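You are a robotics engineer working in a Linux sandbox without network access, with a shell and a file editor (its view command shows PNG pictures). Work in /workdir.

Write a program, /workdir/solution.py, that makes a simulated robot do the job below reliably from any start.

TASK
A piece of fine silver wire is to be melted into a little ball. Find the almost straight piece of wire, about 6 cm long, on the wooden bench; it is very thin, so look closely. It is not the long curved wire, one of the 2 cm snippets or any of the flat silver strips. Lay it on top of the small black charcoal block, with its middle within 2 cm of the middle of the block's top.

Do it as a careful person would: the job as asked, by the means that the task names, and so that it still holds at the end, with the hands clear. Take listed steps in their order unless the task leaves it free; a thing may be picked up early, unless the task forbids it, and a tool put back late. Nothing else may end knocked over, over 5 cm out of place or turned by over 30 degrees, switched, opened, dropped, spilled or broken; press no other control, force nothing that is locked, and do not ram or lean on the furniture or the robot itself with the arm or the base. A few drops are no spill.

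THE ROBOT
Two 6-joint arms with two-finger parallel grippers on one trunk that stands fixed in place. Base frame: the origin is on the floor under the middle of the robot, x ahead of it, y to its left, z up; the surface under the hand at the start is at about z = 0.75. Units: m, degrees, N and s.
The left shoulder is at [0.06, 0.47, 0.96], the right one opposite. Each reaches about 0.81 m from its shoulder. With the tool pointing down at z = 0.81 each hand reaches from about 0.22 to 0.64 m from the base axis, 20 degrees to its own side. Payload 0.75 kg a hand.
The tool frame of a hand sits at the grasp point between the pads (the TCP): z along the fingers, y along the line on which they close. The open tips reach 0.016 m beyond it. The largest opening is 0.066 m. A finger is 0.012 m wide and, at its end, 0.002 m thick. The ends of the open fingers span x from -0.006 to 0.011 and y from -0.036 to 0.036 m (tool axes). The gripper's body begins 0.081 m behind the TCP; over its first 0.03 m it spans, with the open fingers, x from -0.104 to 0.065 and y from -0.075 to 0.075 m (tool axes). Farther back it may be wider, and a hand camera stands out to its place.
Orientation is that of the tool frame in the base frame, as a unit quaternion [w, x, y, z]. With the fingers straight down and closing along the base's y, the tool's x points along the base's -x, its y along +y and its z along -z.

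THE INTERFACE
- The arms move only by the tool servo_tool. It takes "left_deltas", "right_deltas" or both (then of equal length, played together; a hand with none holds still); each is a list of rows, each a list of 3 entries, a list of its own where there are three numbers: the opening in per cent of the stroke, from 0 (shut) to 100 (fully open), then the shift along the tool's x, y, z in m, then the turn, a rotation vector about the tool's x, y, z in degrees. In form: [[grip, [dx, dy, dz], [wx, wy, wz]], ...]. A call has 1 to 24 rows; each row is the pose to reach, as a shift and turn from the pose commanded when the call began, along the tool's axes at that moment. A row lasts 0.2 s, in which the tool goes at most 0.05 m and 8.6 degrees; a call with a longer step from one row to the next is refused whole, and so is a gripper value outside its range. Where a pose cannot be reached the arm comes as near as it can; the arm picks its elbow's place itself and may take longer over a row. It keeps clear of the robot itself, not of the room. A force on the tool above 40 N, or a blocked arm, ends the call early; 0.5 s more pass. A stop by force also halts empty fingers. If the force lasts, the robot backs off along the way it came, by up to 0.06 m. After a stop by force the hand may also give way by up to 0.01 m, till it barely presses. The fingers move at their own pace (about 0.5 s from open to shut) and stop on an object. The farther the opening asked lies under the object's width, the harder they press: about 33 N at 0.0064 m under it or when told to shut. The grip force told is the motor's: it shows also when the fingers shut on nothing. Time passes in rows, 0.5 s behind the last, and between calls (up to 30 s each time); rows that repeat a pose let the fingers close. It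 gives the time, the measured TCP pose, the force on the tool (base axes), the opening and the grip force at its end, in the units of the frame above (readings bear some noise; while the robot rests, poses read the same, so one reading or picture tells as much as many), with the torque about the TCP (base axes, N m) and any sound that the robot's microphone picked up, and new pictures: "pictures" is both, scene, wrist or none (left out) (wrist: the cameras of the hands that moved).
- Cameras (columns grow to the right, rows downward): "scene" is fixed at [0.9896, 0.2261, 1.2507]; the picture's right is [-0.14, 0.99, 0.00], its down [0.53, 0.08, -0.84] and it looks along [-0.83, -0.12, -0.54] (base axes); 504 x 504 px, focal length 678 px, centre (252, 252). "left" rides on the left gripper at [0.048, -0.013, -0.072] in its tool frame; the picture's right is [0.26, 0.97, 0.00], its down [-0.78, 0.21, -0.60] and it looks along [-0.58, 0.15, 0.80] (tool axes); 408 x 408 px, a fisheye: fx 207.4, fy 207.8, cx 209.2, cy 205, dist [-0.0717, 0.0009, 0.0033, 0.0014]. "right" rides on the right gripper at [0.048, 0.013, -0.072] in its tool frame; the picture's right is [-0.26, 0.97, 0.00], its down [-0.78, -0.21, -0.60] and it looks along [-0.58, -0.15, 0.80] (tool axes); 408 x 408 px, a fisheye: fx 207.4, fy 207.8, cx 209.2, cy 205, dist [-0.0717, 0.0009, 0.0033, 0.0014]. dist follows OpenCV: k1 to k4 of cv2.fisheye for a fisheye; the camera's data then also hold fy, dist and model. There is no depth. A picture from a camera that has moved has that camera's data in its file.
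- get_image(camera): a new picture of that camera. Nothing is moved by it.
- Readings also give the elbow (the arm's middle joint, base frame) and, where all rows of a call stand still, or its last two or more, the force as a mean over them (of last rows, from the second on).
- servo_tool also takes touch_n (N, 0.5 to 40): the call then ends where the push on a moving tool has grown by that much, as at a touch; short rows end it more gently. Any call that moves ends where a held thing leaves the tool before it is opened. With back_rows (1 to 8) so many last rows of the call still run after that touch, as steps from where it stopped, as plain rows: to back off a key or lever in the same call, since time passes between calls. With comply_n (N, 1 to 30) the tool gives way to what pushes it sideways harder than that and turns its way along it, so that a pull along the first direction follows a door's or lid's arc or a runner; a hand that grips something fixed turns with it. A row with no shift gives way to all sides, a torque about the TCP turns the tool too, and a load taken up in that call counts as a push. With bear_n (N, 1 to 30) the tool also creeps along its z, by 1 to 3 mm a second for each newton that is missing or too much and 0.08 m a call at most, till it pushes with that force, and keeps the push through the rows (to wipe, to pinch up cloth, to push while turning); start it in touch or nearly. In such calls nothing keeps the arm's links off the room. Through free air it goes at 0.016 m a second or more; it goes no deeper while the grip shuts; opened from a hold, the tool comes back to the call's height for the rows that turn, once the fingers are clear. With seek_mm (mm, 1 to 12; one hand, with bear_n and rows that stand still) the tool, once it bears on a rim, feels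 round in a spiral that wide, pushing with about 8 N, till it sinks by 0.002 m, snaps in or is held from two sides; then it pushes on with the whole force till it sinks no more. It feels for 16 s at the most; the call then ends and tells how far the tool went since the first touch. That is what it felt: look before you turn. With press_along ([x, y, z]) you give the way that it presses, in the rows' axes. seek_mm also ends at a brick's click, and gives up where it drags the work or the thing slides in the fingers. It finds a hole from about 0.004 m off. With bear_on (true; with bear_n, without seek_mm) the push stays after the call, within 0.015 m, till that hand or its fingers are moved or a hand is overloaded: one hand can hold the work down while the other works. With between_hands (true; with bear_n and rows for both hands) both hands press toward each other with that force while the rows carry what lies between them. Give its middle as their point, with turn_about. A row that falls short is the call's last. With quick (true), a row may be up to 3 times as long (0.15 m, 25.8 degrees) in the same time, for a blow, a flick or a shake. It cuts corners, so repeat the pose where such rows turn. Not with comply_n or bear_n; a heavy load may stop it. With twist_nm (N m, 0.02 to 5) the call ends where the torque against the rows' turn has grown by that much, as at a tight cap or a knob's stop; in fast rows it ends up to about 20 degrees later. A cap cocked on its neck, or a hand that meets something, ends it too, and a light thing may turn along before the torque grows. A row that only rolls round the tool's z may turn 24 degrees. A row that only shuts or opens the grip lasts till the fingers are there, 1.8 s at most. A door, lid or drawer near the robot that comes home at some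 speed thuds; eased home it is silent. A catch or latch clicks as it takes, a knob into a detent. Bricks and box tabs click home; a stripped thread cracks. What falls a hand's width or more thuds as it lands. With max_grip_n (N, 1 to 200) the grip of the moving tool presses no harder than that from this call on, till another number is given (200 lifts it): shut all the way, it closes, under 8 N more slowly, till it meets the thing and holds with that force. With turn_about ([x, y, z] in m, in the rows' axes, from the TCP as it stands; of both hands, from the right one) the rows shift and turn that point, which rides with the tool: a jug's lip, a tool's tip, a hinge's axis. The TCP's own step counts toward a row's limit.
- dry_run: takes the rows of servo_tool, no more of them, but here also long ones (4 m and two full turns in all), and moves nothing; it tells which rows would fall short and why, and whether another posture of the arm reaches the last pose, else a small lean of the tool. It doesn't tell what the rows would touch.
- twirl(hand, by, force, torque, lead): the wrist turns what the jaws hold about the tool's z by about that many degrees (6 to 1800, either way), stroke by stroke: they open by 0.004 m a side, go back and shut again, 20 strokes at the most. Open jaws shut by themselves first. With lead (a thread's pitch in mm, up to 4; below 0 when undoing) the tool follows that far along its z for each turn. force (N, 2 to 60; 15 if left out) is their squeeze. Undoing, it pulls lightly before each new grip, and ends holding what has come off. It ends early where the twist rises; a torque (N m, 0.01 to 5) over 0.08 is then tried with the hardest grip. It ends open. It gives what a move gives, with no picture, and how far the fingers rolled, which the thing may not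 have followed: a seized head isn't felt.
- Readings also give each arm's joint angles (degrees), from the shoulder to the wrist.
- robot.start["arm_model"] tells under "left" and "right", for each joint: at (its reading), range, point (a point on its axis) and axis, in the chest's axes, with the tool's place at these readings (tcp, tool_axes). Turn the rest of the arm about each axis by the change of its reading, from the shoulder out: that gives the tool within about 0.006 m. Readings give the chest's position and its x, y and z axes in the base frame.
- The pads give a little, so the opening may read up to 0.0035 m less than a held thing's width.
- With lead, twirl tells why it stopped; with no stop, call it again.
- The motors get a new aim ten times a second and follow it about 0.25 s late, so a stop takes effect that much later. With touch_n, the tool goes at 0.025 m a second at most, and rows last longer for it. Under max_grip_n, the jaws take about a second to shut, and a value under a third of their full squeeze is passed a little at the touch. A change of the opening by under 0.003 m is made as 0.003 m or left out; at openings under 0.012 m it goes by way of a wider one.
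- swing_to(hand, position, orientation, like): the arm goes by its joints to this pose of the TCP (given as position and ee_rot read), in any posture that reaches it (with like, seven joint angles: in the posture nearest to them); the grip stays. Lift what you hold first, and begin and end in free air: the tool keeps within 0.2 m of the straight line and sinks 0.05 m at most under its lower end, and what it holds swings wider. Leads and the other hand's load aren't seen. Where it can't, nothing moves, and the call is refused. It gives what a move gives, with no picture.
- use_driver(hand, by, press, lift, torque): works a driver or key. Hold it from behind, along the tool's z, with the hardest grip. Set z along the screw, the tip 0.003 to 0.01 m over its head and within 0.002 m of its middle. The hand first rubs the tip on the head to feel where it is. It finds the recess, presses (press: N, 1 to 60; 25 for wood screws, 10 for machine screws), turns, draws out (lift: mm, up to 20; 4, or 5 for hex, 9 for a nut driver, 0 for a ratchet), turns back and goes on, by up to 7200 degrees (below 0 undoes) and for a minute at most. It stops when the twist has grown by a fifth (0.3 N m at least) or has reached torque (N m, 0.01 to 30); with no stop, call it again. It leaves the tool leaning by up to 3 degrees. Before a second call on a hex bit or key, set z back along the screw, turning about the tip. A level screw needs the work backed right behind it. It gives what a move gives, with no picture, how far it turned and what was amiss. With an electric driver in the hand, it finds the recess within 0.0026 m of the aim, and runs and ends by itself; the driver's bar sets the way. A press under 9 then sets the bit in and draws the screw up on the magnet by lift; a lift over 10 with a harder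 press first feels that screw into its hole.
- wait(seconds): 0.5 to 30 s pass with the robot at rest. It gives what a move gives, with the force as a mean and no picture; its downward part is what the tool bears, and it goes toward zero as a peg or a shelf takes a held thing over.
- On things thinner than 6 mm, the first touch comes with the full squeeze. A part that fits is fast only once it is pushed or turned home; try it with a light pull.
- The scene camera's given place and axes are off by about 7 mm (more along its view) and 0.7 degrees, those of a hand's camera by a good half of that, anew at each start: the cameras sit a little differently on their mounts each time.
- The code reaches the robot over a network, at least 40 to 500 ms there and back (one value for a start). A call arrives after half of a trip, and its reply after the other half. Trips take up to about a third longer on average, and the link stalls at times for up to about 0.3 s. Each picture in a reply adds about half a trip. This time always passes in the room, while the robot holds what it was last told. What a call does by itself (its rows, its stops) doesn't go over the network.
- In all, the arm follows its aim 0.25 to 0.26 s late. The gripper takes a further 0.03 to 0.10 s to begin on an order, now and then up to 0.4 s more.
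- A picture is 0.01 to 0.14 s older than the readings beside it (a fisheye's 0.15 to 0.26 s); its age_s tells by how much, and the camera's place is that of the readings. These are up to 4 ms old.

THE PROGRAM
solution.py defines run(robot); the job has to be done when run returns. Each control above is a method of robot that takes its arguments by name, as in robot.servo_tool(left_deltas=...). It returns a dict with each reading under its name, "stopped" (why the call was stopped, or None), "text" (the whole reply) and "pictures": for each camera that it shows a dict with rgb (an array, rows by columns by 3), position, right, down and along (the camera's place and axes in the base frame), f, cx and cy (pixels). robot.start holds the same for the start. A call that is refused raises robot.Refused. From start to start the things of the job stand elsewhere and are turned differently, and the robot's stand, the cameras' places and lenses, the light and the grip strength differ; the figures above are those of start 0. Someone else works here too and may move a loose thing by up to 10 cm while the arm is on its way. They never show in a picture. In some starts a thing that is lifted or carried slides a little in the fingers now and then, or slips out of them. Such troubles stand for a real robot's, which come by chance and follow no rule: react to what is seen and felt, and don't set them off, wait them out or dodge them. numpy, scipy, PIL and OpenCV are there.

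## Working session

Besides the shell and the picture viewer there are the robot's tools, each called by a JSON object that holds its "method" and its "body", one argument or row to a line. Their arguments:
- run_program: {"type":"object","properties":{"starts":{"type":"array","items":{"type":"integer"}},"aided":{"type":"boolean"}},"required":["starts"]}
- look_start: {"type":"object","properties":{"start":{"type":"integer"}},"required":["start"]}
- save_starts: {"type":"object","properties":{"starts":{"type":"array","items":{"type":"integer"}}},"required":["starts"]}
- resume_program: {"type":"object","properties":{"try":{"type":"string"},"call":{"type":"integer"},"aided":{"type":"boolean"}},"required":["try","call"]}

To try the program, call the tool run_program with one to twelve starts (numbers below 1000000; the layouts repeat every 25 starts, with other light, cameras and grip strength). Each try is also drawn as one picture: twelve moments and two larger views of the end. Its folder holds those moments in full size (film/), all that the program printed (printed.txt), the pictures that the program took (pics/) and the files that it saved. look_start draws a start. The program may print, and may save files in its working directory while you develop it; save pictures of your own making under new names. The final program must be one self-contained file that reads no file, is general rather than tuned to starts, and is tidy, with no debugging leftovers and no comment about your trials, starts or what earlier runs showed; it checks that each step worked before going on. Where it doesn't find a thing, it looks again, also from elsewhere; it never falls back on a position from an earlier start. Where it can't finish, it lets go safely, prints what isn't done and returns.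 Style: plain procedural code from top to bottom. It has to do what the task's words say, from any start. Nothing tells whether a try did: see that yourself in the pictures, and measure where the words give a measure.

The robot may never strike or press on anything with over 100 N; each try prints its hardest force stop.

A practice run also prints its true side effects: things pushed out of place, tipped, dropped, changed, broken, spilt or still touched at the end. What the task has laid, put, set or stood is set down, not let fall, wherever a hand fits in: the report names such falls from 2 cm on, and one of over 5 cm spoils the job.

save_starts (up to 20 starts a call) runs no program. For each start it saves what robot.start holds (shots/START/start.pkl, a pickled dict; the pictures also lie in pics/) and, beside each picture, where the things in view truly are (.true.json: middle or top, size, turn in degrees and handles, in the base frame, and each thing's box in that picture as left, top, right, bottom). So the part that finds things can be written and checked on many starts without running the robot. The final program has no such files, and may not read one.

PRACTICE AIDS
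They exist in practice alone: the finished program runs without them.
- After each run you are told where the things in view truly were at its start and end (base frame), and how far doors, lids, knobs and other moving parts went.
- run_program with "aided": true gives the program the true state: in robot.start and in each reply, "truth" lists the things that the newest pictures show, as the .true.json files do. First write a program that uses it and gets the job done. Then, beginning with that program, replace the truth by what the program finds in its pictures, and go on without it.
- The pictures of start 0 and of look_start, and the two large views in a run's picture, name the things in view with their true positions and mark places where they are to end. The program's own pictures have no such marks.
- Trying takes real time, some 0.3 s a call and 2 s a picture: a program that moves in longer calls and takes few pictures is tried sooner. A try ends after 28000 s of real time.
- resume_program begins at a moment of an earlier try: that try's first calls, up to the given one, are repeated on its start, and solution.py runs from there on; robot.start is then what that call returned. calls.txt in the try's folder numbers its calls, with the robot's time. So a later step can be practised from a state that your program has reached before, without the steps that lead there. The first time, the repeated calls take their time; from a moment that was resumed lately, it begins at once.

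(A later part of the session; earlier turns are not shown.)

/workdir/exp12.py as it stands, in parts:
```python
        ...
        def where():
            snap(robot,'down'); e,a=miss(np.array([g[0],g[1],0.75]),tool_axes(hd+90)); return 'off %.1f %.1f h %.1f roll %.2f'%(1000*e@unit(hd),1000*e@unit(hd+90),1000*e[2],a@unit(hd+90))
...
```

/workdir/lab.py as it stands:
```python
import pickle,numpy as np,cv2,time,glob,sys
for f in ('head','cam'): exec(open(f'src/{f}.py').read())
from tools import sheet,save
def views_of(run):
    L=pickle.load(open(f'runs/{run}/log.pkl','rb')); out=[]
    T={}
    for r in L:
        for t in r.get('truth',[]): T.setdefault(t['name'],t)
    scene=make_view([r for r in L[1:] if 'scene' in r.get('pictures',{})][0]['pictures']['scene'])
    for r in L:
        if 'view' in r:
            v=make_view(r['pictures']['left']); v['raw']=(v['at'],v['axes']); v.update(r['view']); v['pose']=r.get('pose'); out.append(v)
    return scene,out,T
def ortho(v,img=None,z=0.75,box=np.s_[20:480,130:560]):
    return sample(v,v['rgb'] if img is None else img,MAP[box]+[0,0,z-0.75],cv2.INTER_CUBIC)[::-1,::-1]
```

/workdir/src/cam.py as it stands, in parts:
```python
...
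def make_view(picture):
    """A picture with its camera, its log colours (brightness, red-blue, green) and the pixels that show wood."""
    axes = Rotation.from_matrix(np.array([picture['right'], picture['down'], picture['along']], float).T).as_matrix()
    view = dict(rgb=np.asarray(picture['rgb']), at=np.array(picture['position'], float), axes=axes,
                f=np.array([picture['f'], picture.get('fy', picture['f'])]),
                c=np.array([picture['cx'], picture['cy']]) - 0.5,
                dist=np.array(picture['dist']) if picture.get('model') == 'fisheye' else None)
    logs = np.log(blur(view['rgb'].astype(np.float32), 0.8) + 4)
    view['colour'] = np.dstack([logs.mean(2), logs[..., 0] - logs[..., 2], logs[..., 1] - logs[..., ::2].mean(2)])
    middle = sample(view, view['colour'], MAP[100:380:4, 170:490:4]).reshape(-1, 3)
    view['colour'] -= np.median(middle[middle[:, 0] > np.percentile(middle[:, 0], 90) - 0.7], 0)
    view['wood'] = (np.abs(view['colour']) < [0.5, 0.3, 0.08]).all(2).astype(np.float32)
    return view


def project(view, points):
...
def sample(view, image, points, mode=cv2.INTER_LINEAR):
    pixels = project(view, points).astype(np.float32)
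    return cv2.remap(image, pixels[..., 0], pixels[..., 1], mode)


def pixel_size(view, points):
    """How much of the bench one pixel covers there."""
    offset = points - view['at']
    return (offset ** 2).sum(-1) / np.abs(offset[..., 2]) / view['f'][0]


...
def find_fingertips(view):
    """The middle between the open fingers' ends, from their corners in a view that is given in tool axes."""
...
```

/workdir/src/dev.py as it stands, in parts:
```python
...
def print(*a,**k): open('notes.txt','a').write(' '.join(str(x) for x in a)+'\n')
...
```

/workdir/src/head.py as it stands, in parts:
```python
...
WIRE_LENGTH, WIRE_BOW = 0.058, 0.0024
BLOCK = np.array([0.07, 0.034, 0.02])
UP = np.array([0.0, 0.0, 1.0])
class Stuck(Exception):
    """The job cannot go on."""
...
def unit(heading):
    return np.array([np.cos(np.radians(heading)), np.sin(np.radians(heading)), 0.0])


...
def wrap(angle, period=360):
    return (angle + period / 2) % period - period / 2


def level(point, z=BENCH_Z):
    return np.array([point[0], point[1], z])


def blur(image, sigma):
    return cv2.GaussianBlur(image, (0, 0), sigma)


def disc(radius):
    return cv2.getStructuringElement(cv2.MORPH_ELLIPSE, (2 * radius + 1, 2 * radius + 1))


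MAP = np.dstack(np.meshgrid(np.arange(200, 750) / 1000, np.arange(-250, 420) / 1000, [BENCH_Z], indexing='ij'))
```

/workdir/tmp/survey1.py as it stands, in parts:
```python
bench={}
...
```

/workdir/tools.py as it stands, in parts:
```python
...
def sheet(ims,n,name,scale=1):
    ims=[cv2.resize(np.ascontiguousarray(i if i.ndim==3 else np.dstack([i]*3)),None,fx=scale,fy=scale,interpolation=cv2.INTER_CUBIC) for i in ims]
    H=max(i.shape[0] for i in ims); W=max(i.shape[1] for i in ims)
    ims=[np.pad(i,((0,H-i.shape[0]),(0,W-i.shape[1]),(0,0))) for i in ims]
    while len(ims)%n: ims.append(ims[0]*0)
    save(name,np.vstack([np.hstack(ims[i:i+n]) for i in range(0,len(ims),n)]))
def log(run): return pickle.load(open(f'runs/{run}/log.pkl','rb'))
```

View /workdir/tmp/a.png

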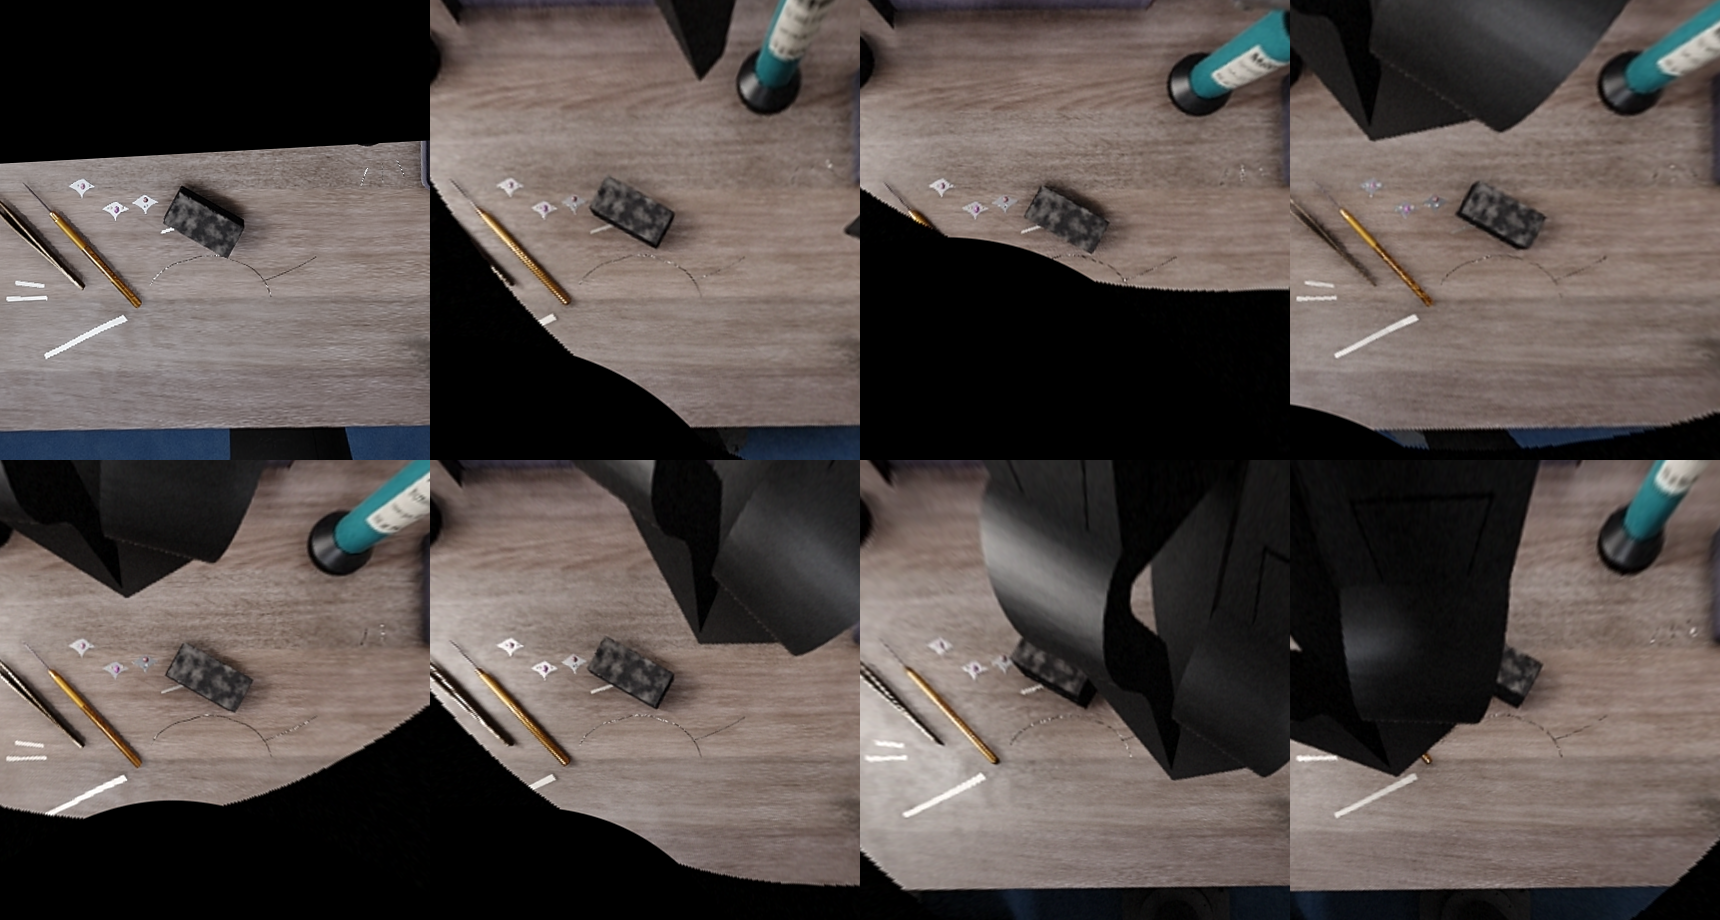

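```bash
cd /workdir; cat >> src/cam.py <<'E'


def clear_of_fingers(view, tip, axes, gap):
    """The pixels of a hand camera's picture that show neither its fingers nor its black rim."""
    clear = np.zeros(view['rgb'].shape[:2], np.float32)
    cv2.circle(clear, tuple(view['c'].round().astype(int).tolist()), 217, 1, -1)
    for side, edges in ((-1, (180, 135, 92)), (1, (116, 70, 18))):
        corner = project(view, tip + axes @ [0.005, side * gap / 2, 0]) + [-3 * side, -5]
        wedge = [corner] + [corner + 900 * unit(edge + (0.066 - gap) * 150)[:2] for edge in edges]
        cv2.fillPoly(clear, [np.round(wedge).astype(np.int32)], 0)
    clear[:2] = clear[-2:] = clear[:, :2] = clear[:, -2:] = 0
    return clear
E
cat > tmp/l.py <<'E'
exec(open('lab.py').read())
from tools import log
ims=[]
def show(v,p,R,g,t):
    c=clear_of_fingers(v,p+R@t,R,g); im=(255*(v['rgb']/255.)**0.6).astype('u1'); im[cv2.morphologyEx(c,cv2.MORPH_GRADIENT,disc(1))>0]=[0,255,0]; ims.append(im)
for s in (9,11):
  sc,vs,T=views_of(f'040_start{s}')
  for v in (vs[0],vs[6]):
    v=dict(v,at=v['raw'][0],axes=v['raw'][1]); show(v,*v['pose'])
for run in ('039_start3','039_start53'):
  L=log(run); k=[i for i,r in enumerate(L) if 'view' in r]
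  def pose(r):
    w,x,y,z=r['left_ee_rot']; return np.array(r['left_position']),Rotation.from_quat([x,y,z,w]).as_matrix()
  v=make_view(L[k[0]]['pictures']['left']); p,R=pose(L[k[0]-1]); t=find_fingertips(dict(v,at=R.T@(v['at']-p),axes=R.T@v['axes']))[0]
  show(make_view(L[k[3]]['pictures']['left']),*pose(L[k[3]-1]),L[k[3]-1]['left_finger_gap'],t)
sheet(ims,3,'tmp/a.png',1)
E
python3 tmp/l.py
```

```text
(no output)
```

View /workdir/tmp/a.png

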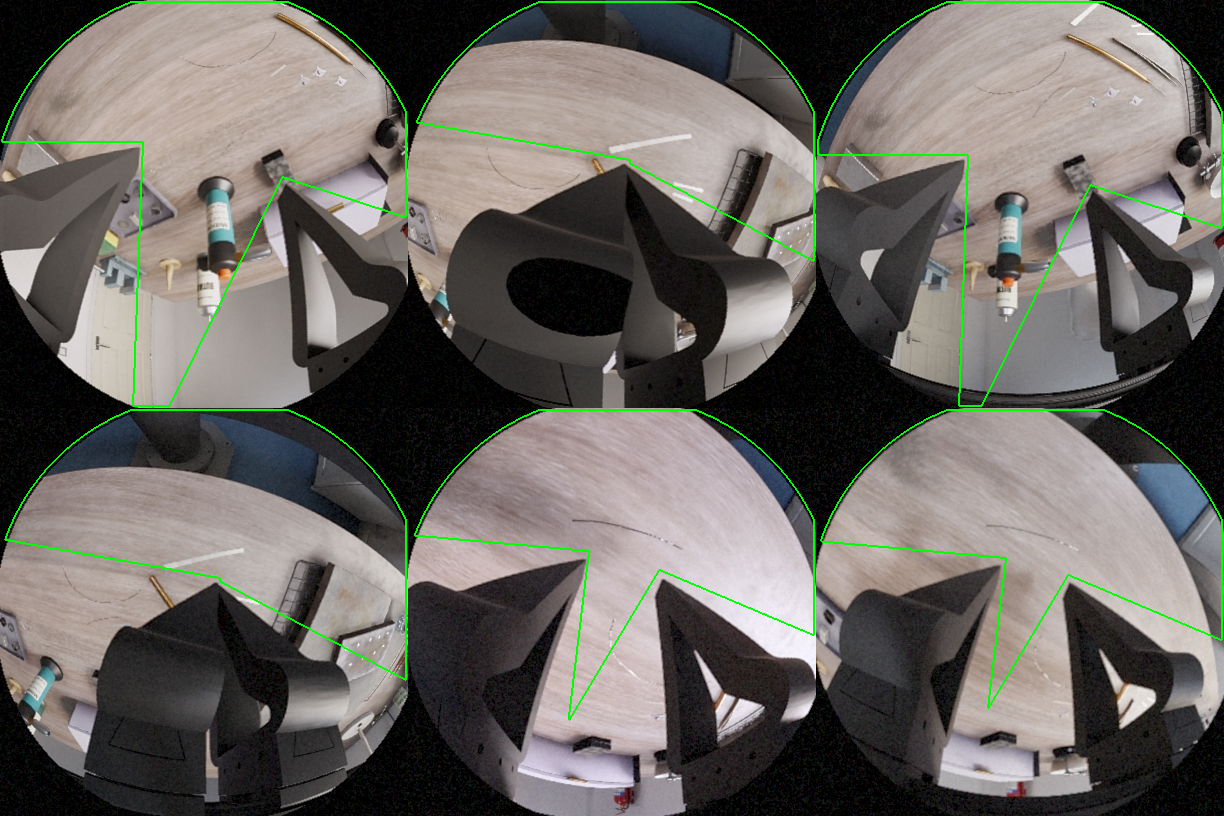

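```bash
cd /workdir; python3 - <<'E'
s=open('src/cam.py').read()
i=s.index("def clear_of_fingers")
s=s[:i]+'''def clear_of_fingers(view, tip, axes, gap):
    """The pixels of a hand camera's picture that show neither its fingers nor its black rim."""
    clear = np.zeros(view['rgb'].shape[:2], np.float32)
    cv2.circle(clear, tuple(view['c'].round().astype(int).tolist()), 209, 1, -1)
    for side, edges in ((-1, (163 + gap * 190, 135, 104)), (1, (88, 60, 28 - gap * 60))):
        corner = project(view, tip + axes @ [0.005, side * gap / 2, 0]) + [-2 * side, -5]
        wedge = [corner] + [corner + 900 * unit(edge)[:2] for edge in edges]
        cv2.fillPoly(clear, [np.round(wedge).astype(np.int32)], 0)
    clear[:2] = clear[-2:] = clear[:, :2] = clear[:, -2:] = 0
    return clear
'''
s=s.replace("""    view['wood'] = (np""","""    view['clear'] = np.pad(np.ones(np.array(logs.shape[:2]) - 4, np.float32), 2)
    view['wood'] = (np""")
open('src/cam.py','w').write(s)
s=open('lab.py').read()
s=s.replace("v['raw']=(v['at'],v['axes']);","v['raw']=(v['at'],v['axes']); p,R,g,t=r['pose']; v['clear']=clear_of_fingers(v,p+R@t,R,g);")
open('lab.py','w').write(s)
E
cat > tmp/l.py <<'E'
exec(open('lab.py').read())
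def odd(v):
    seen=(sample(v,v['clear'],MAP)>0.99)&(pixel_size(v,MAP)<0.0028)
    L=np.log(v['rgb'].astype('f4').mean(2)+6)
    l=sample(v,L,MAP,cv2.INTER_CUBIC)
    wood=sample(v,v['wood'],MAP)
    big=cv2.morphologyEx((wood<0.5).astype('u1'),cv2.MORPH_OPEN,disc(6))
    l8=np.clip(l*45,0,255).astype('u1')
    bg=blur(cv2.medianBlur(l8,15).astype('f4'),1.5)/45
    e=np.abs(l-bg)
    ok=seen&(cv2.dilate(big,disc(4))==0)
    return e,ok,seen,wood
ims=[]
for s in (0,5,9,10,12,13):
    sc,vs,T=views_of(f'040_start{s}')
    R=[odd(v) for v in [sc]+vs]
    E=np.array([np.where(r[1],r[0],0) for r in R]); n=np.array([r[1] for r in R]).sum(0)
    rms=np.sqrt((np.minimum(E,0.4)**2).sum(0)/np.maximum(n,1))
    W=np.array([np.where(r[2],r[3],0) for r in R]).max(0)
    im=np.dstack([np.clip(rms/0.2,0,1),np.clip(rms/0.2,0,1)*(rms>0.09),1-W])*255
    ims.append(im[20:480,130:600][::-1,::-1].astype('u1'))
sheet(ims,3,'tmp/a.png',1.1)
E
python3 tmp/l.py
```

```text
(no output)
```

View /workdir/tmp/a.png

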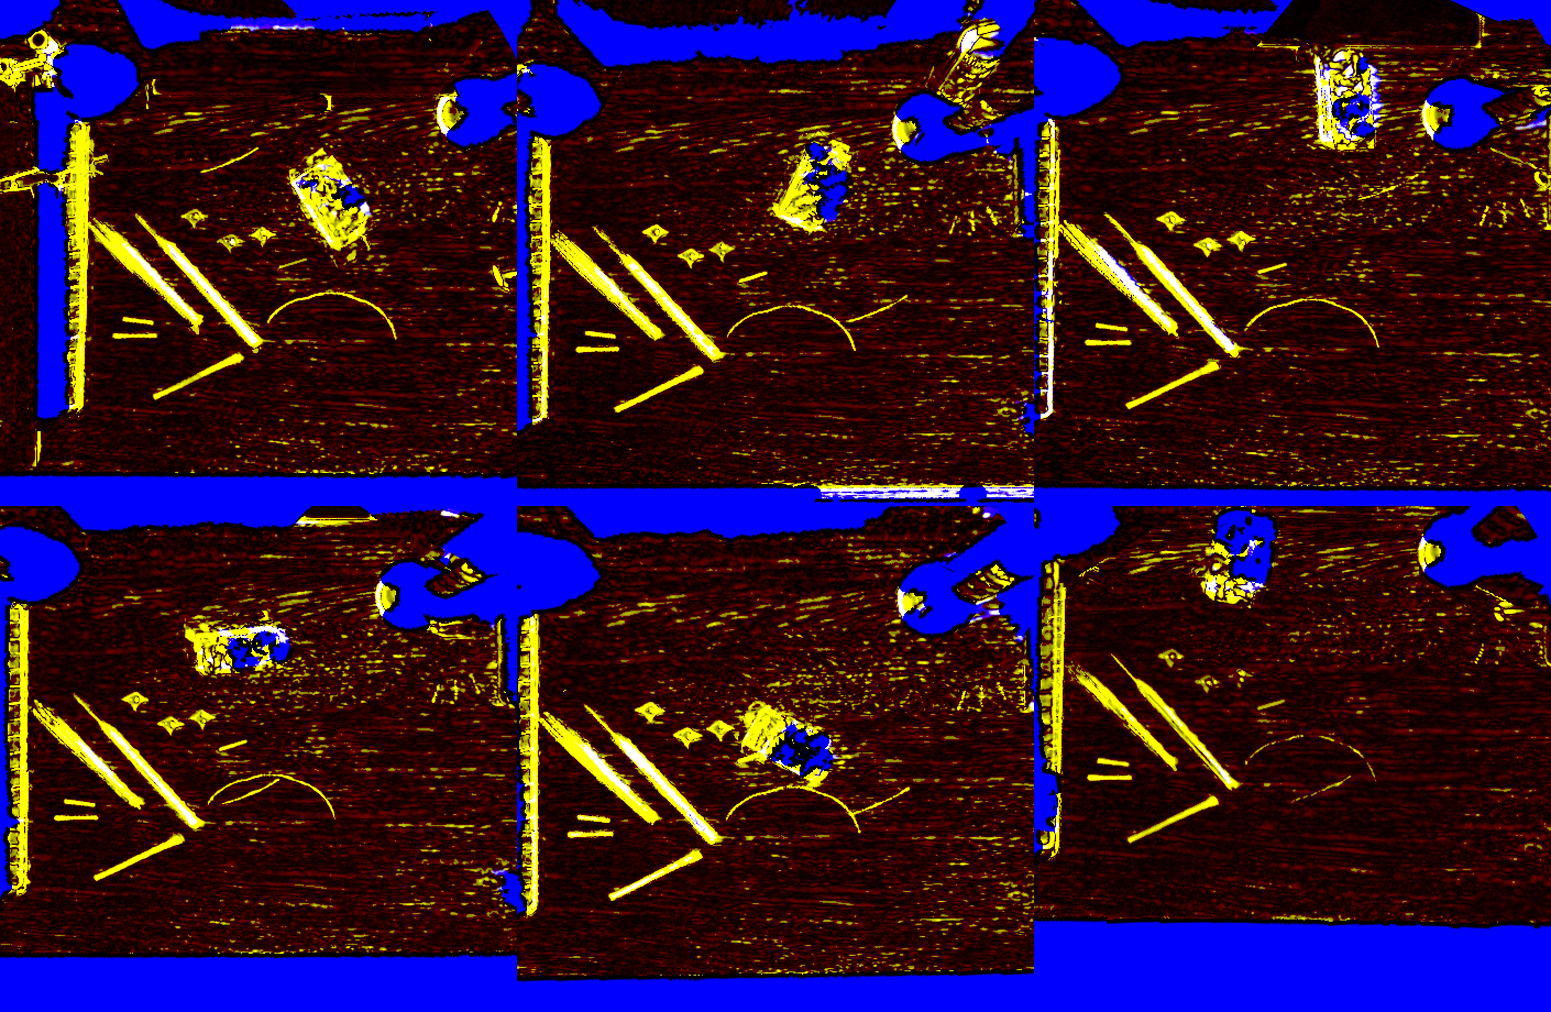

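```bash
cd /workdir; cat > tmp/l.py <<'E'
exec(open('lab.py').read())
def feats(v):
    px=pixel_size(v,MAP)
    seen=(sample(v,v['clear'],MAP)>0.99)&(px<0.0028)
    lg=np.log(v['rgb'].astype('f4')+6)
    l=sample(v,lg.mean(2),MAP,cv2.INTER_CUBIC); c=sample(v,blur(lg[...,0]-lg[...,2],0.7),MAP)
    wood=sample(v,v['wood'],MAP)
    big=cv2.morphologyEx((wood<0.5).astype('u1'),cv2.MORPH_CLOSE,disc(3)); big=cv2.morphologyEx(big,cv2.MORPH_OPEN,disc(8))
    med=lambda a,k,o,s: blur(cv2.medianBlur(np.clip(a*s+o,0,255).astype('u1'),k).astype('f4'),1.5)/s-o/s
    A=l-med(l,15,0,45)
    B=l-ndimage.median_filter(l,(1,15))
    C=c-med(c,31,100,200)
    ok=seen&(cv2.dilate(big,disc(4))==0)
    return np.array([A,B,C]),ok*(0.001/px)**2
ims=[]
for s in (9,13,12):
    sc,vs,T=views_of(f'040_start{s}')
    R=[feats(v) for v in [sc]+vs]
    F=np.clip(np.array([r[0] for r in R]),-.4,.4); w=np.array([r[1] for r in R])[:,None]; w=w/np.maximum(w.sum(0),1e-6)
    mean=(F*w).sum(0); rms=np.sqrt((F*F*w).sum(0)); sd=np.sqrt(np.maximum(rms**2-mean**2,0))
    for e in (rms[0],rms[1],-blur(mean[2].astype('f4'),0.7),sd[0]):
        base=np.percentile(e[70:170,200:330],90)
        im=np.dstack([np.clip(e/base/3.5,0,1),np.clip(e/base/3.5,0,1)*(e>2*base),0*e])*255
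        ims.append(im[100:440,180:560][::-1,::-1].astype('u1')); print(round(base,3),end=' ')
sheet(ims,4,'tmp/a.png',1.05)
E
python3 tmp/l.py
```

```text
0.066 0.029 0.024 0.017 0.046 0.023 0.012 0.019 0.07 0.036 0.017 0.025 
```

View /workdir/tmp/a.png

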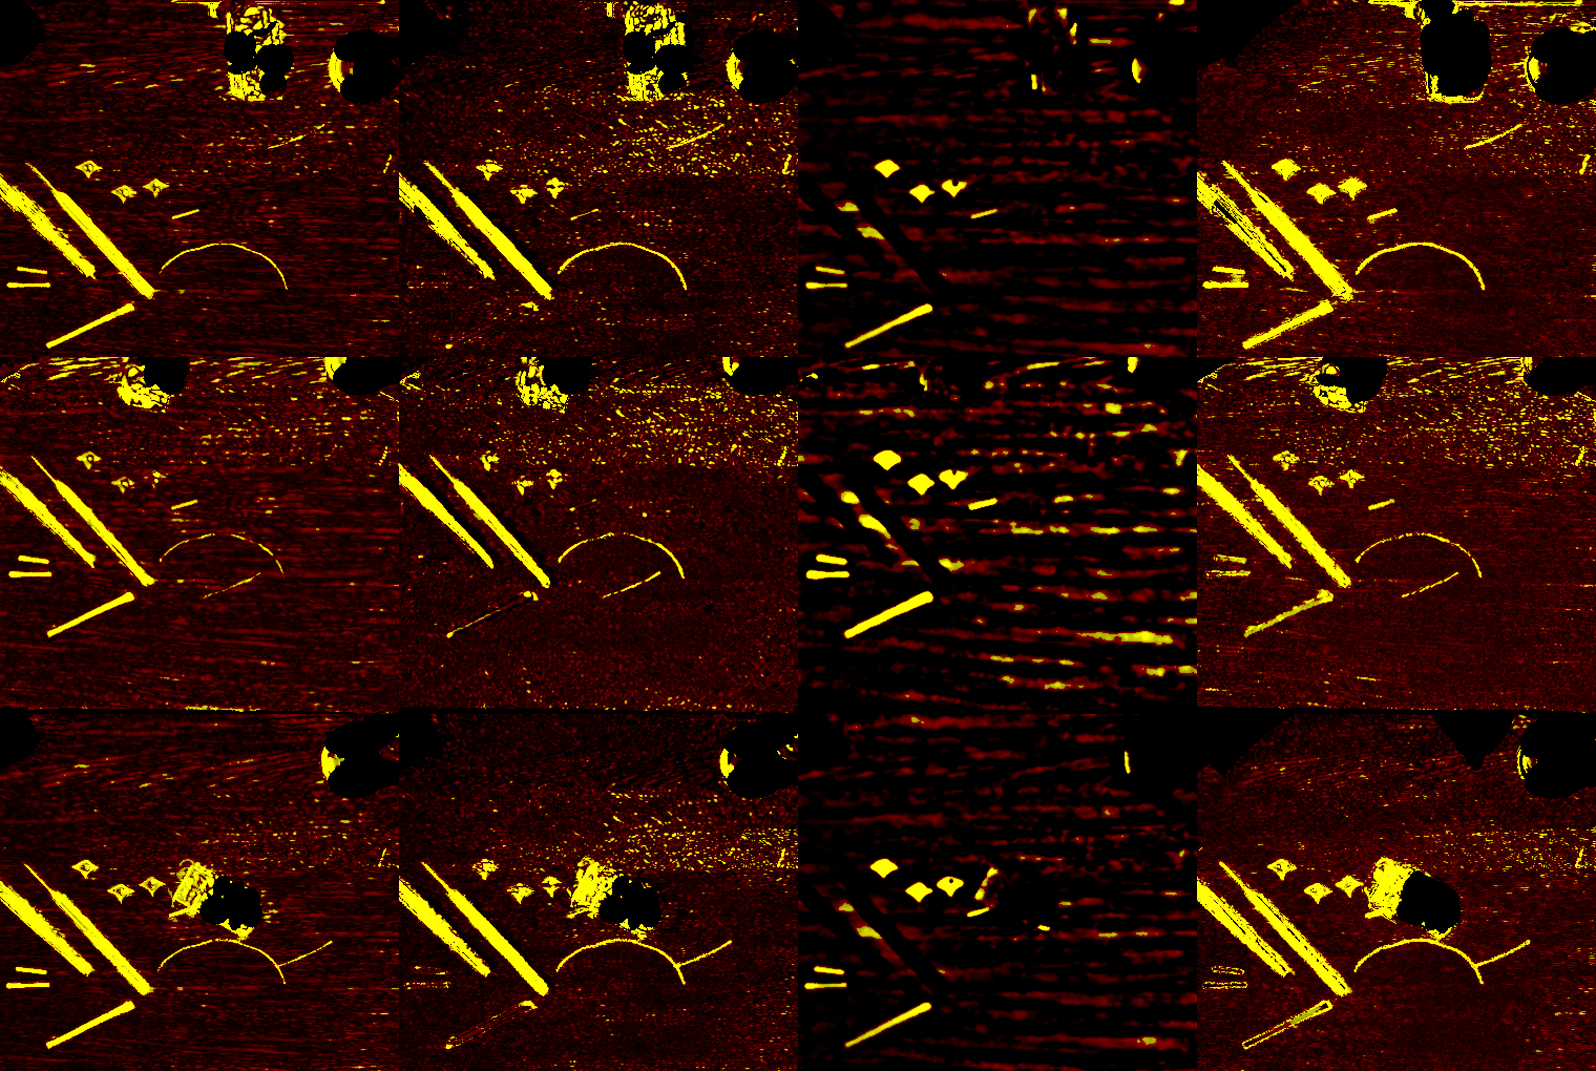

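```bash
cd /workdir; cat > src/find.py <<'E'


# ---------------------------------------------------------------- what is on the bench

def shown(view, points):
    return sample(view, view['clear'], points) > 0.99


def median(image, size):
    """A median filter for values between 0 and 1."""
    return blur(cv2.medianBlur(np.clip(image * 255, 0, 255).astype(np.uint8), size).astype(np.float32), 1.5) / 255


def solid(mask, radius):
    mask = cv2.morphologyEx(mask.astype(np.uint8), cv2.MORPH_CLOSE, disc(3))
    return cv2.morphologyEx(mask, cv2.MORPH_OPEN, disc(radius))


def log_light(view):
    return np.log(view['rgb'].astype(np.float32).mean(2) + 6)


def find_bulky(views):
    """The cells of the map where most views show no wood: thick things, and what lies beyond the bench."""
    weights = [shown(view, MAP) / pixel_size(view, MAP) for view in views]
    wood = sum(weight * sample(view, view['wood'], MAP) for view, weight in zip(views, weights))
    return solid(wood <= 0.3 * sum(weights), 2) > 0


def find_shiny(views):
    """How clearly each cell shows metal: it stands out from the wood and, unlike the grain, differs between views."""
    details, weights = [], []
    for view in views:
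        light = sample(view, log_light(view), MAP, cv2.INTER_CUBIC) / 5.6
        covered = cv2.dilate(solid(sample(view, view['wood'], MAP) < 0.5, 8), disc(4))
        size = pixel_size(view, MAP)
        details.append(np.clip((light - median(light, 15)) * 5.6, -0.4, 0.4))
        weights.append((shown(view, MAP) & (size < 0.0028) & (covered == 0)) / (size * 1000) ** 2)
    weights = np.array(weights) / np.maximum(sum(weights), 1e-6)
    power = (weights * np.square(details)).sum(0)
    change = np.sqrt(np.maximum(power - (weights * details).sum(0) ** 2, 0))
    return sum(share * sign / np.maximum(median(sign * 4, 41) / 4, floor)
               for share, sign, floor in ((0.6, change, 0.01), (0.4, np.sqrt(power), 0.025))).astype(np.float32)


def find_small(shiny):
    """The cells under small and thin things."""
    marked = shiny > 2.6
    groups, count = ndimage.label(cv2.dilate(marked.astype(np.uint8), disc(2)))
    mass = ndimage.sum_labels(np.clip(shiny - 2.6, 0, 2), groups, np.arange(count + 1))
    return marked & (mass[groups] > 12)
E
sed -i "s/for f in ('head','cam')/for f in ('head','cam','find')/" lab.py
cat > tmp/l.py <<'E'
exec(open('lab.py').read())
ims=[]
for s in (0,1,4,5,6,8,9,10,11,12,13,14):
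    sc,vs,T=views_of(f'040_start{s}'); t=time.time()
    b=find_bulky([sc]+vs); e=find_shiny([sc]+vs); m=find_small(e)
    im=np.dstack([np.clip(e/5,0,1),m,b])*255
    ims.append(im[100:460,160:560][::-1,::-1].astype('u1'))
print(time.time()-t)
sheet(ims,4,'tmp/a.png',1)
E
python3 tmp/l.py
```

```text
1.2855644226074219
```

View /workdir/tmp/a.png

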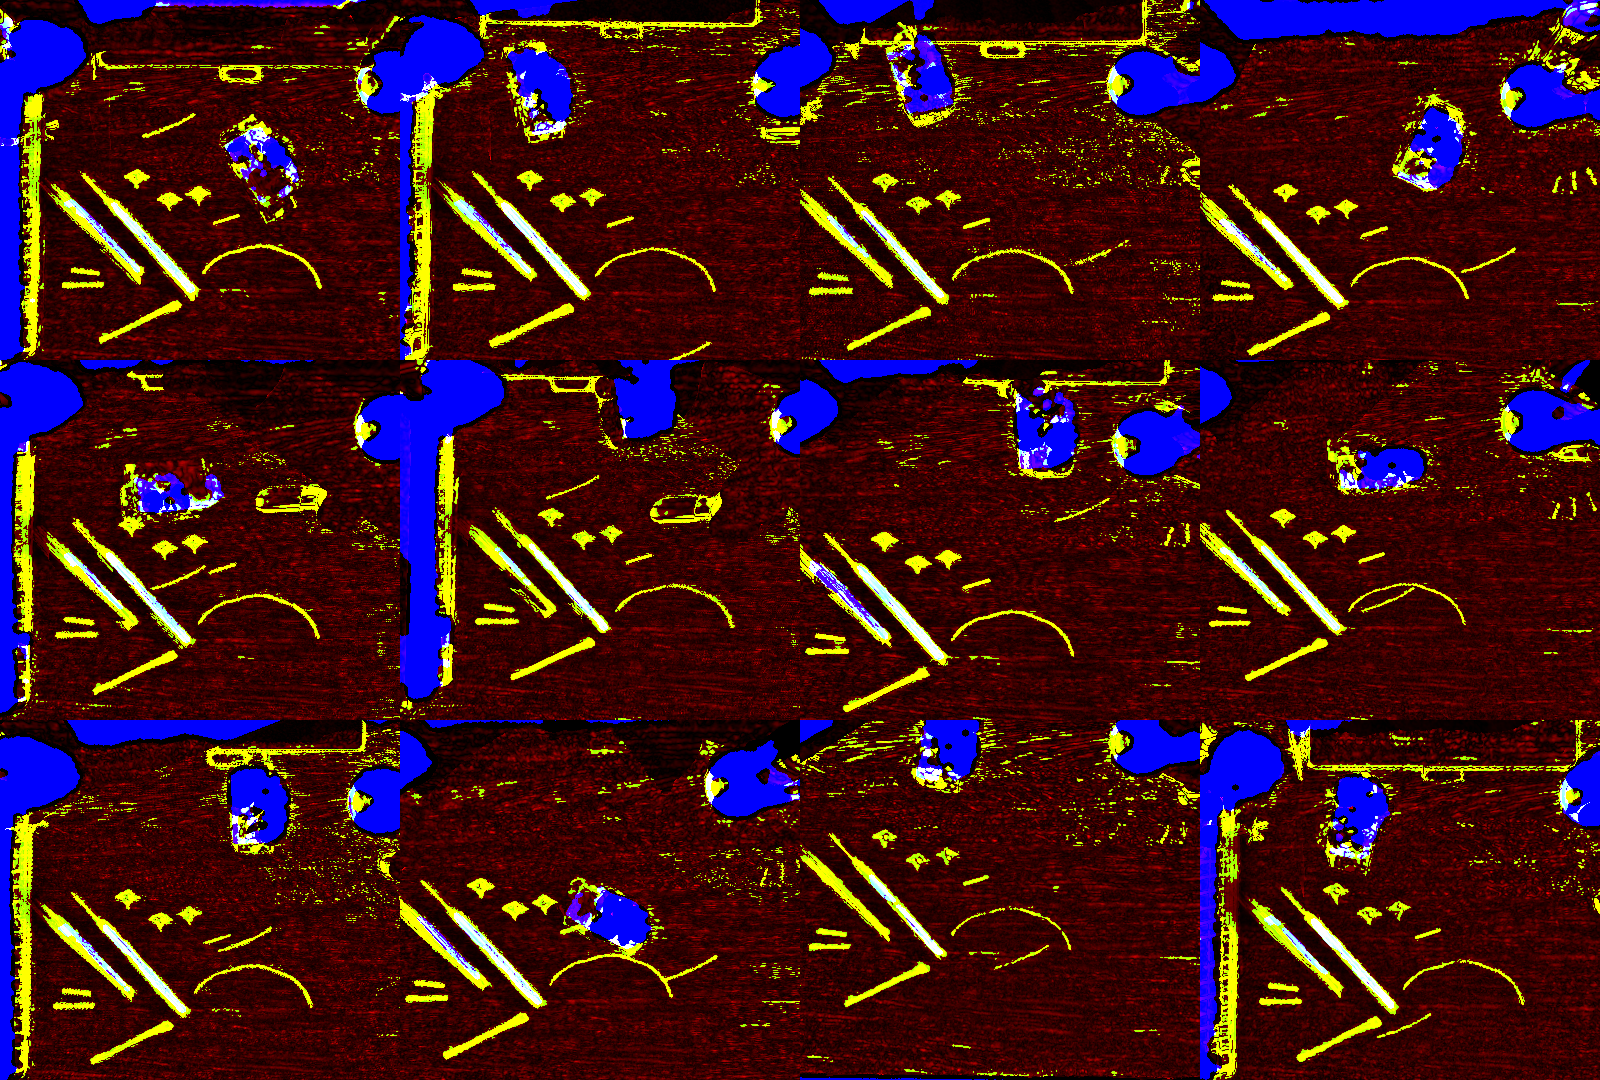

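```bash
cd /workdir; cat >> src/find.py <<'E'


def patch(middle, heading, along, across):
    """Points about the middle: columns run along the heading, rows to its left."""
    return middle + np.asarray(along)[None, :, None] * unit(heading) + np.asarray(across)[:, None, None] * unit(heading + 90)


def read_map(image, points):
    cells = ((points - MAP[0, 0]) * 1000).astype(np.float32)
    return cv2.remap(image.astype(np.float32), cells[..., 1], cells[..., 0], cv2.INTER_LINEAR)


def footprint(views, looks, heights, unseen):
    """How much each cell has a look at all these heights, as under an upright thing."""
    total, weights = 1e-3 * unseen, 1e-3
    for view in views:
        layers, image = [MAP + height * UP for height in heights], looks(view['colour']).astype(np.float32)
        weight = np.min([shown(view, layer) for layer in layers], 0) / (pixel_size(view, MAP) * 1000) ** 2
        total, weights = total + weight * np.min([sample(view, image, layer) for layer in layers], 0), weights + weight
    return (total / weights).astype(np.float32)


def find_block(views):
    """The dark oblong of the block's size, with lighter bench round it: its middle, heading and score."""
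    dark = footprint(views, lambda colour: np.clip(-colour[..., 0] / 0.35 - 0.5, 0, 1), (0.002, 0.01, 0.018), 0.5)
    offsets = np.dstack(np.mgrid[-50:51, -50:51]) / 1000
    best = dict(score=-1)
    for heading in range(-90, 90, 5):
        outside = (np.abs(offsets @ np.array([unit(heading)[:2], unit(heading + 90)[:2]]).T) - BLOCK[:2] / 2).max(2)
        inner, ring = outside < 0, (outside > 0) & (outside < 0.009)
        score = cv2.filter2D(dark, -1, inner / inner.sum() - ring / ring.sum())
        cell = np.unravel_index(score.argmax(), score.shape)
        if score[cell] > best['score']:
            best = dict(at=MAP[cell], heading=heading, score=float(score[cell]))
    return best


def find_torch(views):
    """Where the blowtorch stands, by its teal tank; None if it is not seen."""
    teal = blur(footprint(views, lambda colour: (colour[..., 1] < -0.7) & (colour[..., 2] > 0.15), (0.035, 0.065), 0), 8)
    return MAP[np.unravel_index(teal.argmax(), teal.shape)] if teal.max() > 0.1 else None


def find_edge(views):
    """The bench's near edge as a point on it and the heading that leads in over the bench."""
    points = []
    for view in views:
        light, wood = sample(view, log_light(view), MAP[:200]), sample(view, view['wood'], MAP[:200]) > 0.5
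        seen = shown(view, MAP[:200]) & (pixel_size(view, MAP[:200]) < 0.002)
        for j in range(150, 500, 4):
            i = np.argmax(np.convolve(wood[:, j], np.ones(25), 'valid') > 23)
            if i >= 8 and seen[i - 8:i + 8, j].all():
                points.append(MAP[i - 4 + np.gradient(light[:, j])[i - 4:i + 4].argmax(), j])
    if len(points) < 20:
        raise Stuck("the bench's edge was not found")
    x, y, _ = np.array(points).T
    fit = least_squares(lambda line: line[0] + line[1] * y - x, [np.median(x), 0], loss='cauchy', f_scale=0.001).x
    return dict(at=level([fit[0], 0]), heading=-np.degrees(np.arctan(fit[1])))


def arc(wire, along):
    """Points of the wire, so far along it from its middle."""
    along = np.asarray(along, float)[..., None]
    bow = wire['side'] * WIRE_BOW * (2 * along / WIRE_LENGTH) ** 2
    return wire['at'] + along * unit(wire['heading']) + bow * unit(wire['heading'] + 90)


def thin_lines(view, points):
    """How much each point of a half-millimetre patch looks like a thin line along its rows; 0.3 where it is hidden."""
    light = sample(view, log_light(view), points, cv2.INTER_CUBIC)
    plain = (view['colour'][..., 0] > -0.7) * view['clear']
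    seen = cv2.erode(sample(view, plain, points), np.ones((1, 3))) > 0.9
    middle = points[len(points) // 2, points.shape[1] // 2]
    near = int(np.clip(round(3400 * np.linalg.norm(view['at'] - middle) / view['f'][0]), 3, 5))
    sides = [np.roll(cv2.blur(light, (7, 1)), shift, 0) for shift in (near, -near, near + 3, -near - 3)]
    darkest = np.minimum(np.minimum(*sides[:2]), np.minimum(*sides[2:]) + 0.04)
    lightest = np.maximum(np.maximum(*sides[:2]), np.maximum(*sides[2:]) - 0.04)
    line = cv2.dilate(np.clip(np.maximum(darkest - light, light - lightest) / 0.2, 0, 1), np.ones((2, 5)))
    return np.where(np.roll(seen, near + 3, 0) & np.roll(seen, -near - 3, 0), line, 0.3).astype(np.float32)


def find_wires(lines, middle, reach, headings, step):
    """Arcs of the short wire's length and bow that have a line on them but none beside or beyond them, best first."""
    found, span = [], np.arange(-reach - 0.042, reach + 0.042, step)
    for heading in headings:
        points = patch(middle, heading, span, span)
        line = cv2.blur(lines(points), (round(0.005 / step), 1))
        near = np.linalg.norm(points - middle, axis=2) < reach
        for side in (1, -1):
            def part(along):
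                return np.roll(line, (-round(side * WIRE_BOW * (2 * along / WIRE_LENGTH) ** 2 / step), -round(along / step)), (0, 1))

            quarters = [sum(part((k + i - 5.5) * WIRE_LENGTH / 12) for i in range(3)) / 3 for k in (0, 3, 6, 9)]
            on = 0.6 * np.mean(quarters, 0) + 0.4 * np.min(quarters, 0)
            beside = np.mean([np.roll(on, round(shift / step), 0) for shift in (-0.0045, -0.003, 0.003, 0.0045)], 0)
            beyond = cv2.dilate(np.maximum(*[part(end * 0.0335) + part(end * 0.0385) for end in (1, -1)]) / 2, np.ones((3, 1)))
            score = np.where(near, on - beside - 0.5 * np.maximum(beyond - beside, 0), -1)
            for _ in range(3):
                i, j = np.unravel_index(score.argmax(), score.shape)
                found.append(dict(at=points[i, j].copy(), heading=heading, side=side, score=float(score[i, j])))
                score[np.ix_(np.abs(span - span[i]) < 0.004, np.abs(span - span[j]) < 0.03)] = -1
    wires = []
    for wire in sorted(found, key=lambda wire: -wire['score']):
        if all(np.linalg.norm(arc(other, np.linspace(-0.04, 0.04, 41)) - wire['at'], axis=1).min() > 0.005 for other in wires):
            wires.append(wire)
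    return wires[:5]
E
cat > tmp/l.py <<'E'
exec(open('lab.py').read())
for s in (0,1,4,5,6,8,9,10,11,12,13,14):
    sc,vs,T=views_of(f'040_start{s}'); t=time.time()
    B=find_block([sc]+vs); tb=np.array(T['charcoal block']['centre']); off=B['at']-tb
    to=find_torch([sc]+vs); E=find_edge([sc]+vs); t1=time.time()
    e=find_shiny(vs); ev=cv2.dilate(np.clip(e/2.5-0.6,0,1),np.ones((1,1)))
    W=find_wires(lambda P:read_map(ev,P),level([0.44,0.09]),0.23,np.arange(-90,90,3),0.001)
    tw=np.array(T['short silver wire']['centre']); r=lambda v:np.round(v[:2]*1000).astype(int).tolist()
    print(s,'block',r(off),round(wrap(B['heading']-T['charcoal block']['yaw'],180)),round(B['score'],2),'torch',r(to-T['torch igniter button']['centre']) if to is not None else None,'edge',r(E['at'])[0],round(E['heading'],1),'|',' '.join('%.2f%s'%(w['score'],'*'+str(r(w['at']-tw))+str(w['heading']) if np.linalg.norm(w['at']-tw-off*[1,1,0])<0.015 else str(r(w['at']))) for w in W[:3]),round(t1-t,1),round(time.time()-t1,1))
E
python3 tmp/l.py
```

```text
0 block [-166, 245] -32 0.56 torch [-4, 13] edge 245 -0.2 | 0.83[533, 140] 0.76[408, 27] 0.69[409, 69] 3.5 3.0
1 block [-241, 143] -11 0.57 torch [-3, 9] edge 239 -0.6 | 0.84[304, 24] 0.70[404, 29] 0.68[405, 81] 3.1 2.7
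4 block [14, 111] 45 0.56 torch [-3, 0] edge 237 -0.1 | 0.71[324, 233] 0.69[461, 259] 0.69[402, 72] 3.3 2.9
5 block [-206, 268] 25 0.67 torch [-12, 5] edge 236 0.2 | 0.75[397, 18] 0.72[399, 114] 0.70[451, 259] 3.2 2.7
6 block [-182, 173] 85 0.54 torch [6, 18] edge 253 -0.3 | 0.74[416, 24] 0.73[476, 213] 0.72[342, 281] 3.4 2.8
8 block [-100, 193] -11 0.45 torch [31, -38] edge 265 -1.3 | 0.64[354, 167] 0.60[366, 140] 0.58[428, 12] 3.3 2.9
9 block [-270, 284] -4 0.55 torch [-3, -8] edge 233 -0.4 | 0.72[464, 265] 0.71[401, 73] 0.69[509, 24] 3.2 2.8
10 block [91, 173] -36 0.59 torch [19, 14] edge 269 0.0 | 0.68[420, 118] 0.67[364, 209] 0.65[490, 265] 3.3 2.6
11 block [-246, 254] -2 0.55 torch [-1, 14] edge 246 0.2 | 0.83[438, 63] 0.74[407, 33] 0.70[411, 74] 3.2 2.9
12 block [-131, 255] -60 0.58 torch [29, -15] edge 252 0.7 | 0.88[409, 19] 0.70[479, 268] 0.67[420, 80] 3.4 2.9
13 block [-14, 184] 11 0.47 torch [10, 9] edge 298 -0.6 | 0.67[388, 234] 0.66[398, 210] 0.56[522, 258] 3.3 2.9
14 block [-213, 143] 11 0.52 torch [8, 0] edge 246 -0.2 | 0.72[469, 207] 0.71[334, 182] 0.69[352, 104] 3.3 3.0
```

```bash
cd /workdir; cat > tmp/l.py <<'E'
exec(open('lab.py').read())
ims=[]
for s in (0,4,6,8,10,13):
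    sc,vs,T=views_of(f'040_start{s}')
    d=footprint([sc]+vs, lambda c: np.clip(-c[..., 0] / 0.35 - 0.5, 0, 1), (0.002, 0.01, 0.018), 0.5)
    t=footprint([sc]+vs, lambda colour: (colour[..., 1] < -0.7) & (colour[..., 2] > 0.15), (0.035, 0.065), 0)
    ims.append((np.dstack([d,np.maximum(d*.5,t),t])*255).astype('u1')[::-1,::-1])
    tb=np.array(T['charcoal block']['centre'])+[0,0,.01]; P=patch(tb,T['charcoal block']['yaw'],np.linspace(-.015,.015,20),np.linspace(-.005,.005,8))
    print(s,[np.round(np.percentile(sample(v,v['colour'],P)[...,0],[10,90]),1).tolist() for v in [sc]+vs[:3]])
sheet(ims,3,'tmp/a.png',0.7)
E
python3 tmp/l.py
```

```text
0 [[-0.8, -0.3], [-0.8, -0.3], [-0.8, -0.3], [-0.9, -0.4]]
4 [[-0.7, -0.1], [-0.6, -0.3], [-0.8, -0.3], [-1.4, -1.3]]
6 [[-0.9, -0.4], [-0.9, -0.4], [-0.9, -0.4], [-0.8, -0.3]]
8 [[-0.4, 0.1], [-0.5, -0.2], [-1.0, -0.3], [-0.8, -0.6]]
10 [[-0.9, -0.2], [-1.3, -0.5], [-1.1, -0.5], [-1.8, -1.2]]
13 [[-0.9, -0.3], [-0.7, -0.3], [-0.9, -0.4], [-1.5, -1.4]]
```

View /workdir/tmp/a.png

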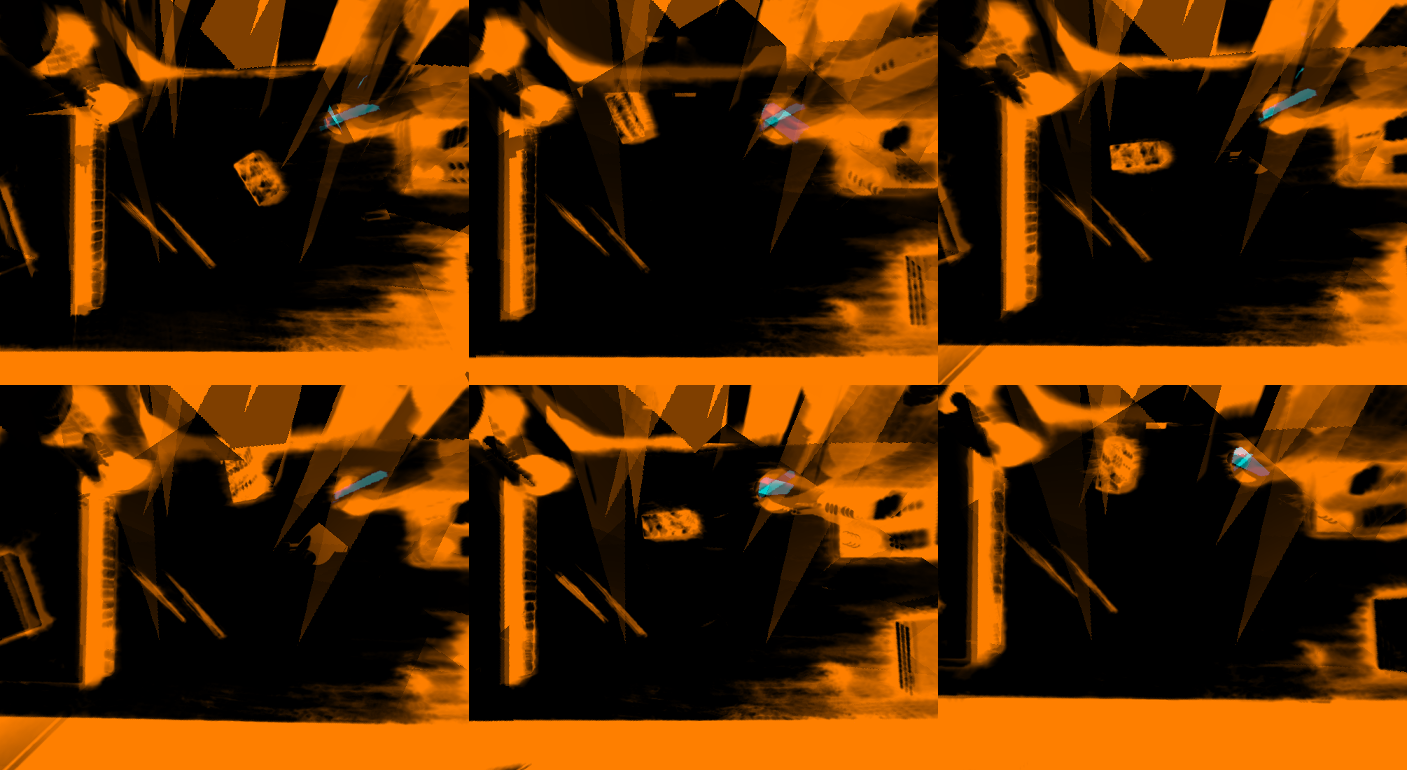

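```bash
cd /workdir; cat > tmp/l.py <<'E'
exec(open('lab.py').read())
ims=[]
for s in (0,4,8,9,13,11):
    sc,vs,T=views_of(f'040_start{s}')
    tb=np.array(T['charcoal block']['centre'])+[0,0,.01]; P=patch(tb,0,np.arange(-.07,.07,.001),np.arange(-.07,.07,.001))
    for v in (sc,vs[1],vs[3]): ims.append(sample(v,v['rgb'],P))
    for v in (sc,vs[1],vs[3]): ims.append(np.clip(128+sample(v,v['colour'],P)[...,1]*400,0,255).astype('u1'))
    for v in (sc,vs[1],vs[3]): c=sample(v,v['colour'],P); ims.append((255*np.clip(np.minimum(-c[...,0]/0.3,(-c[...,1]-0.03)/0.08),0,1)).astype('u1'))
sheet(ims,9,'tmp/a.png',1.15)
E
python3 tmp/l.py
```

```text
(no output)
```

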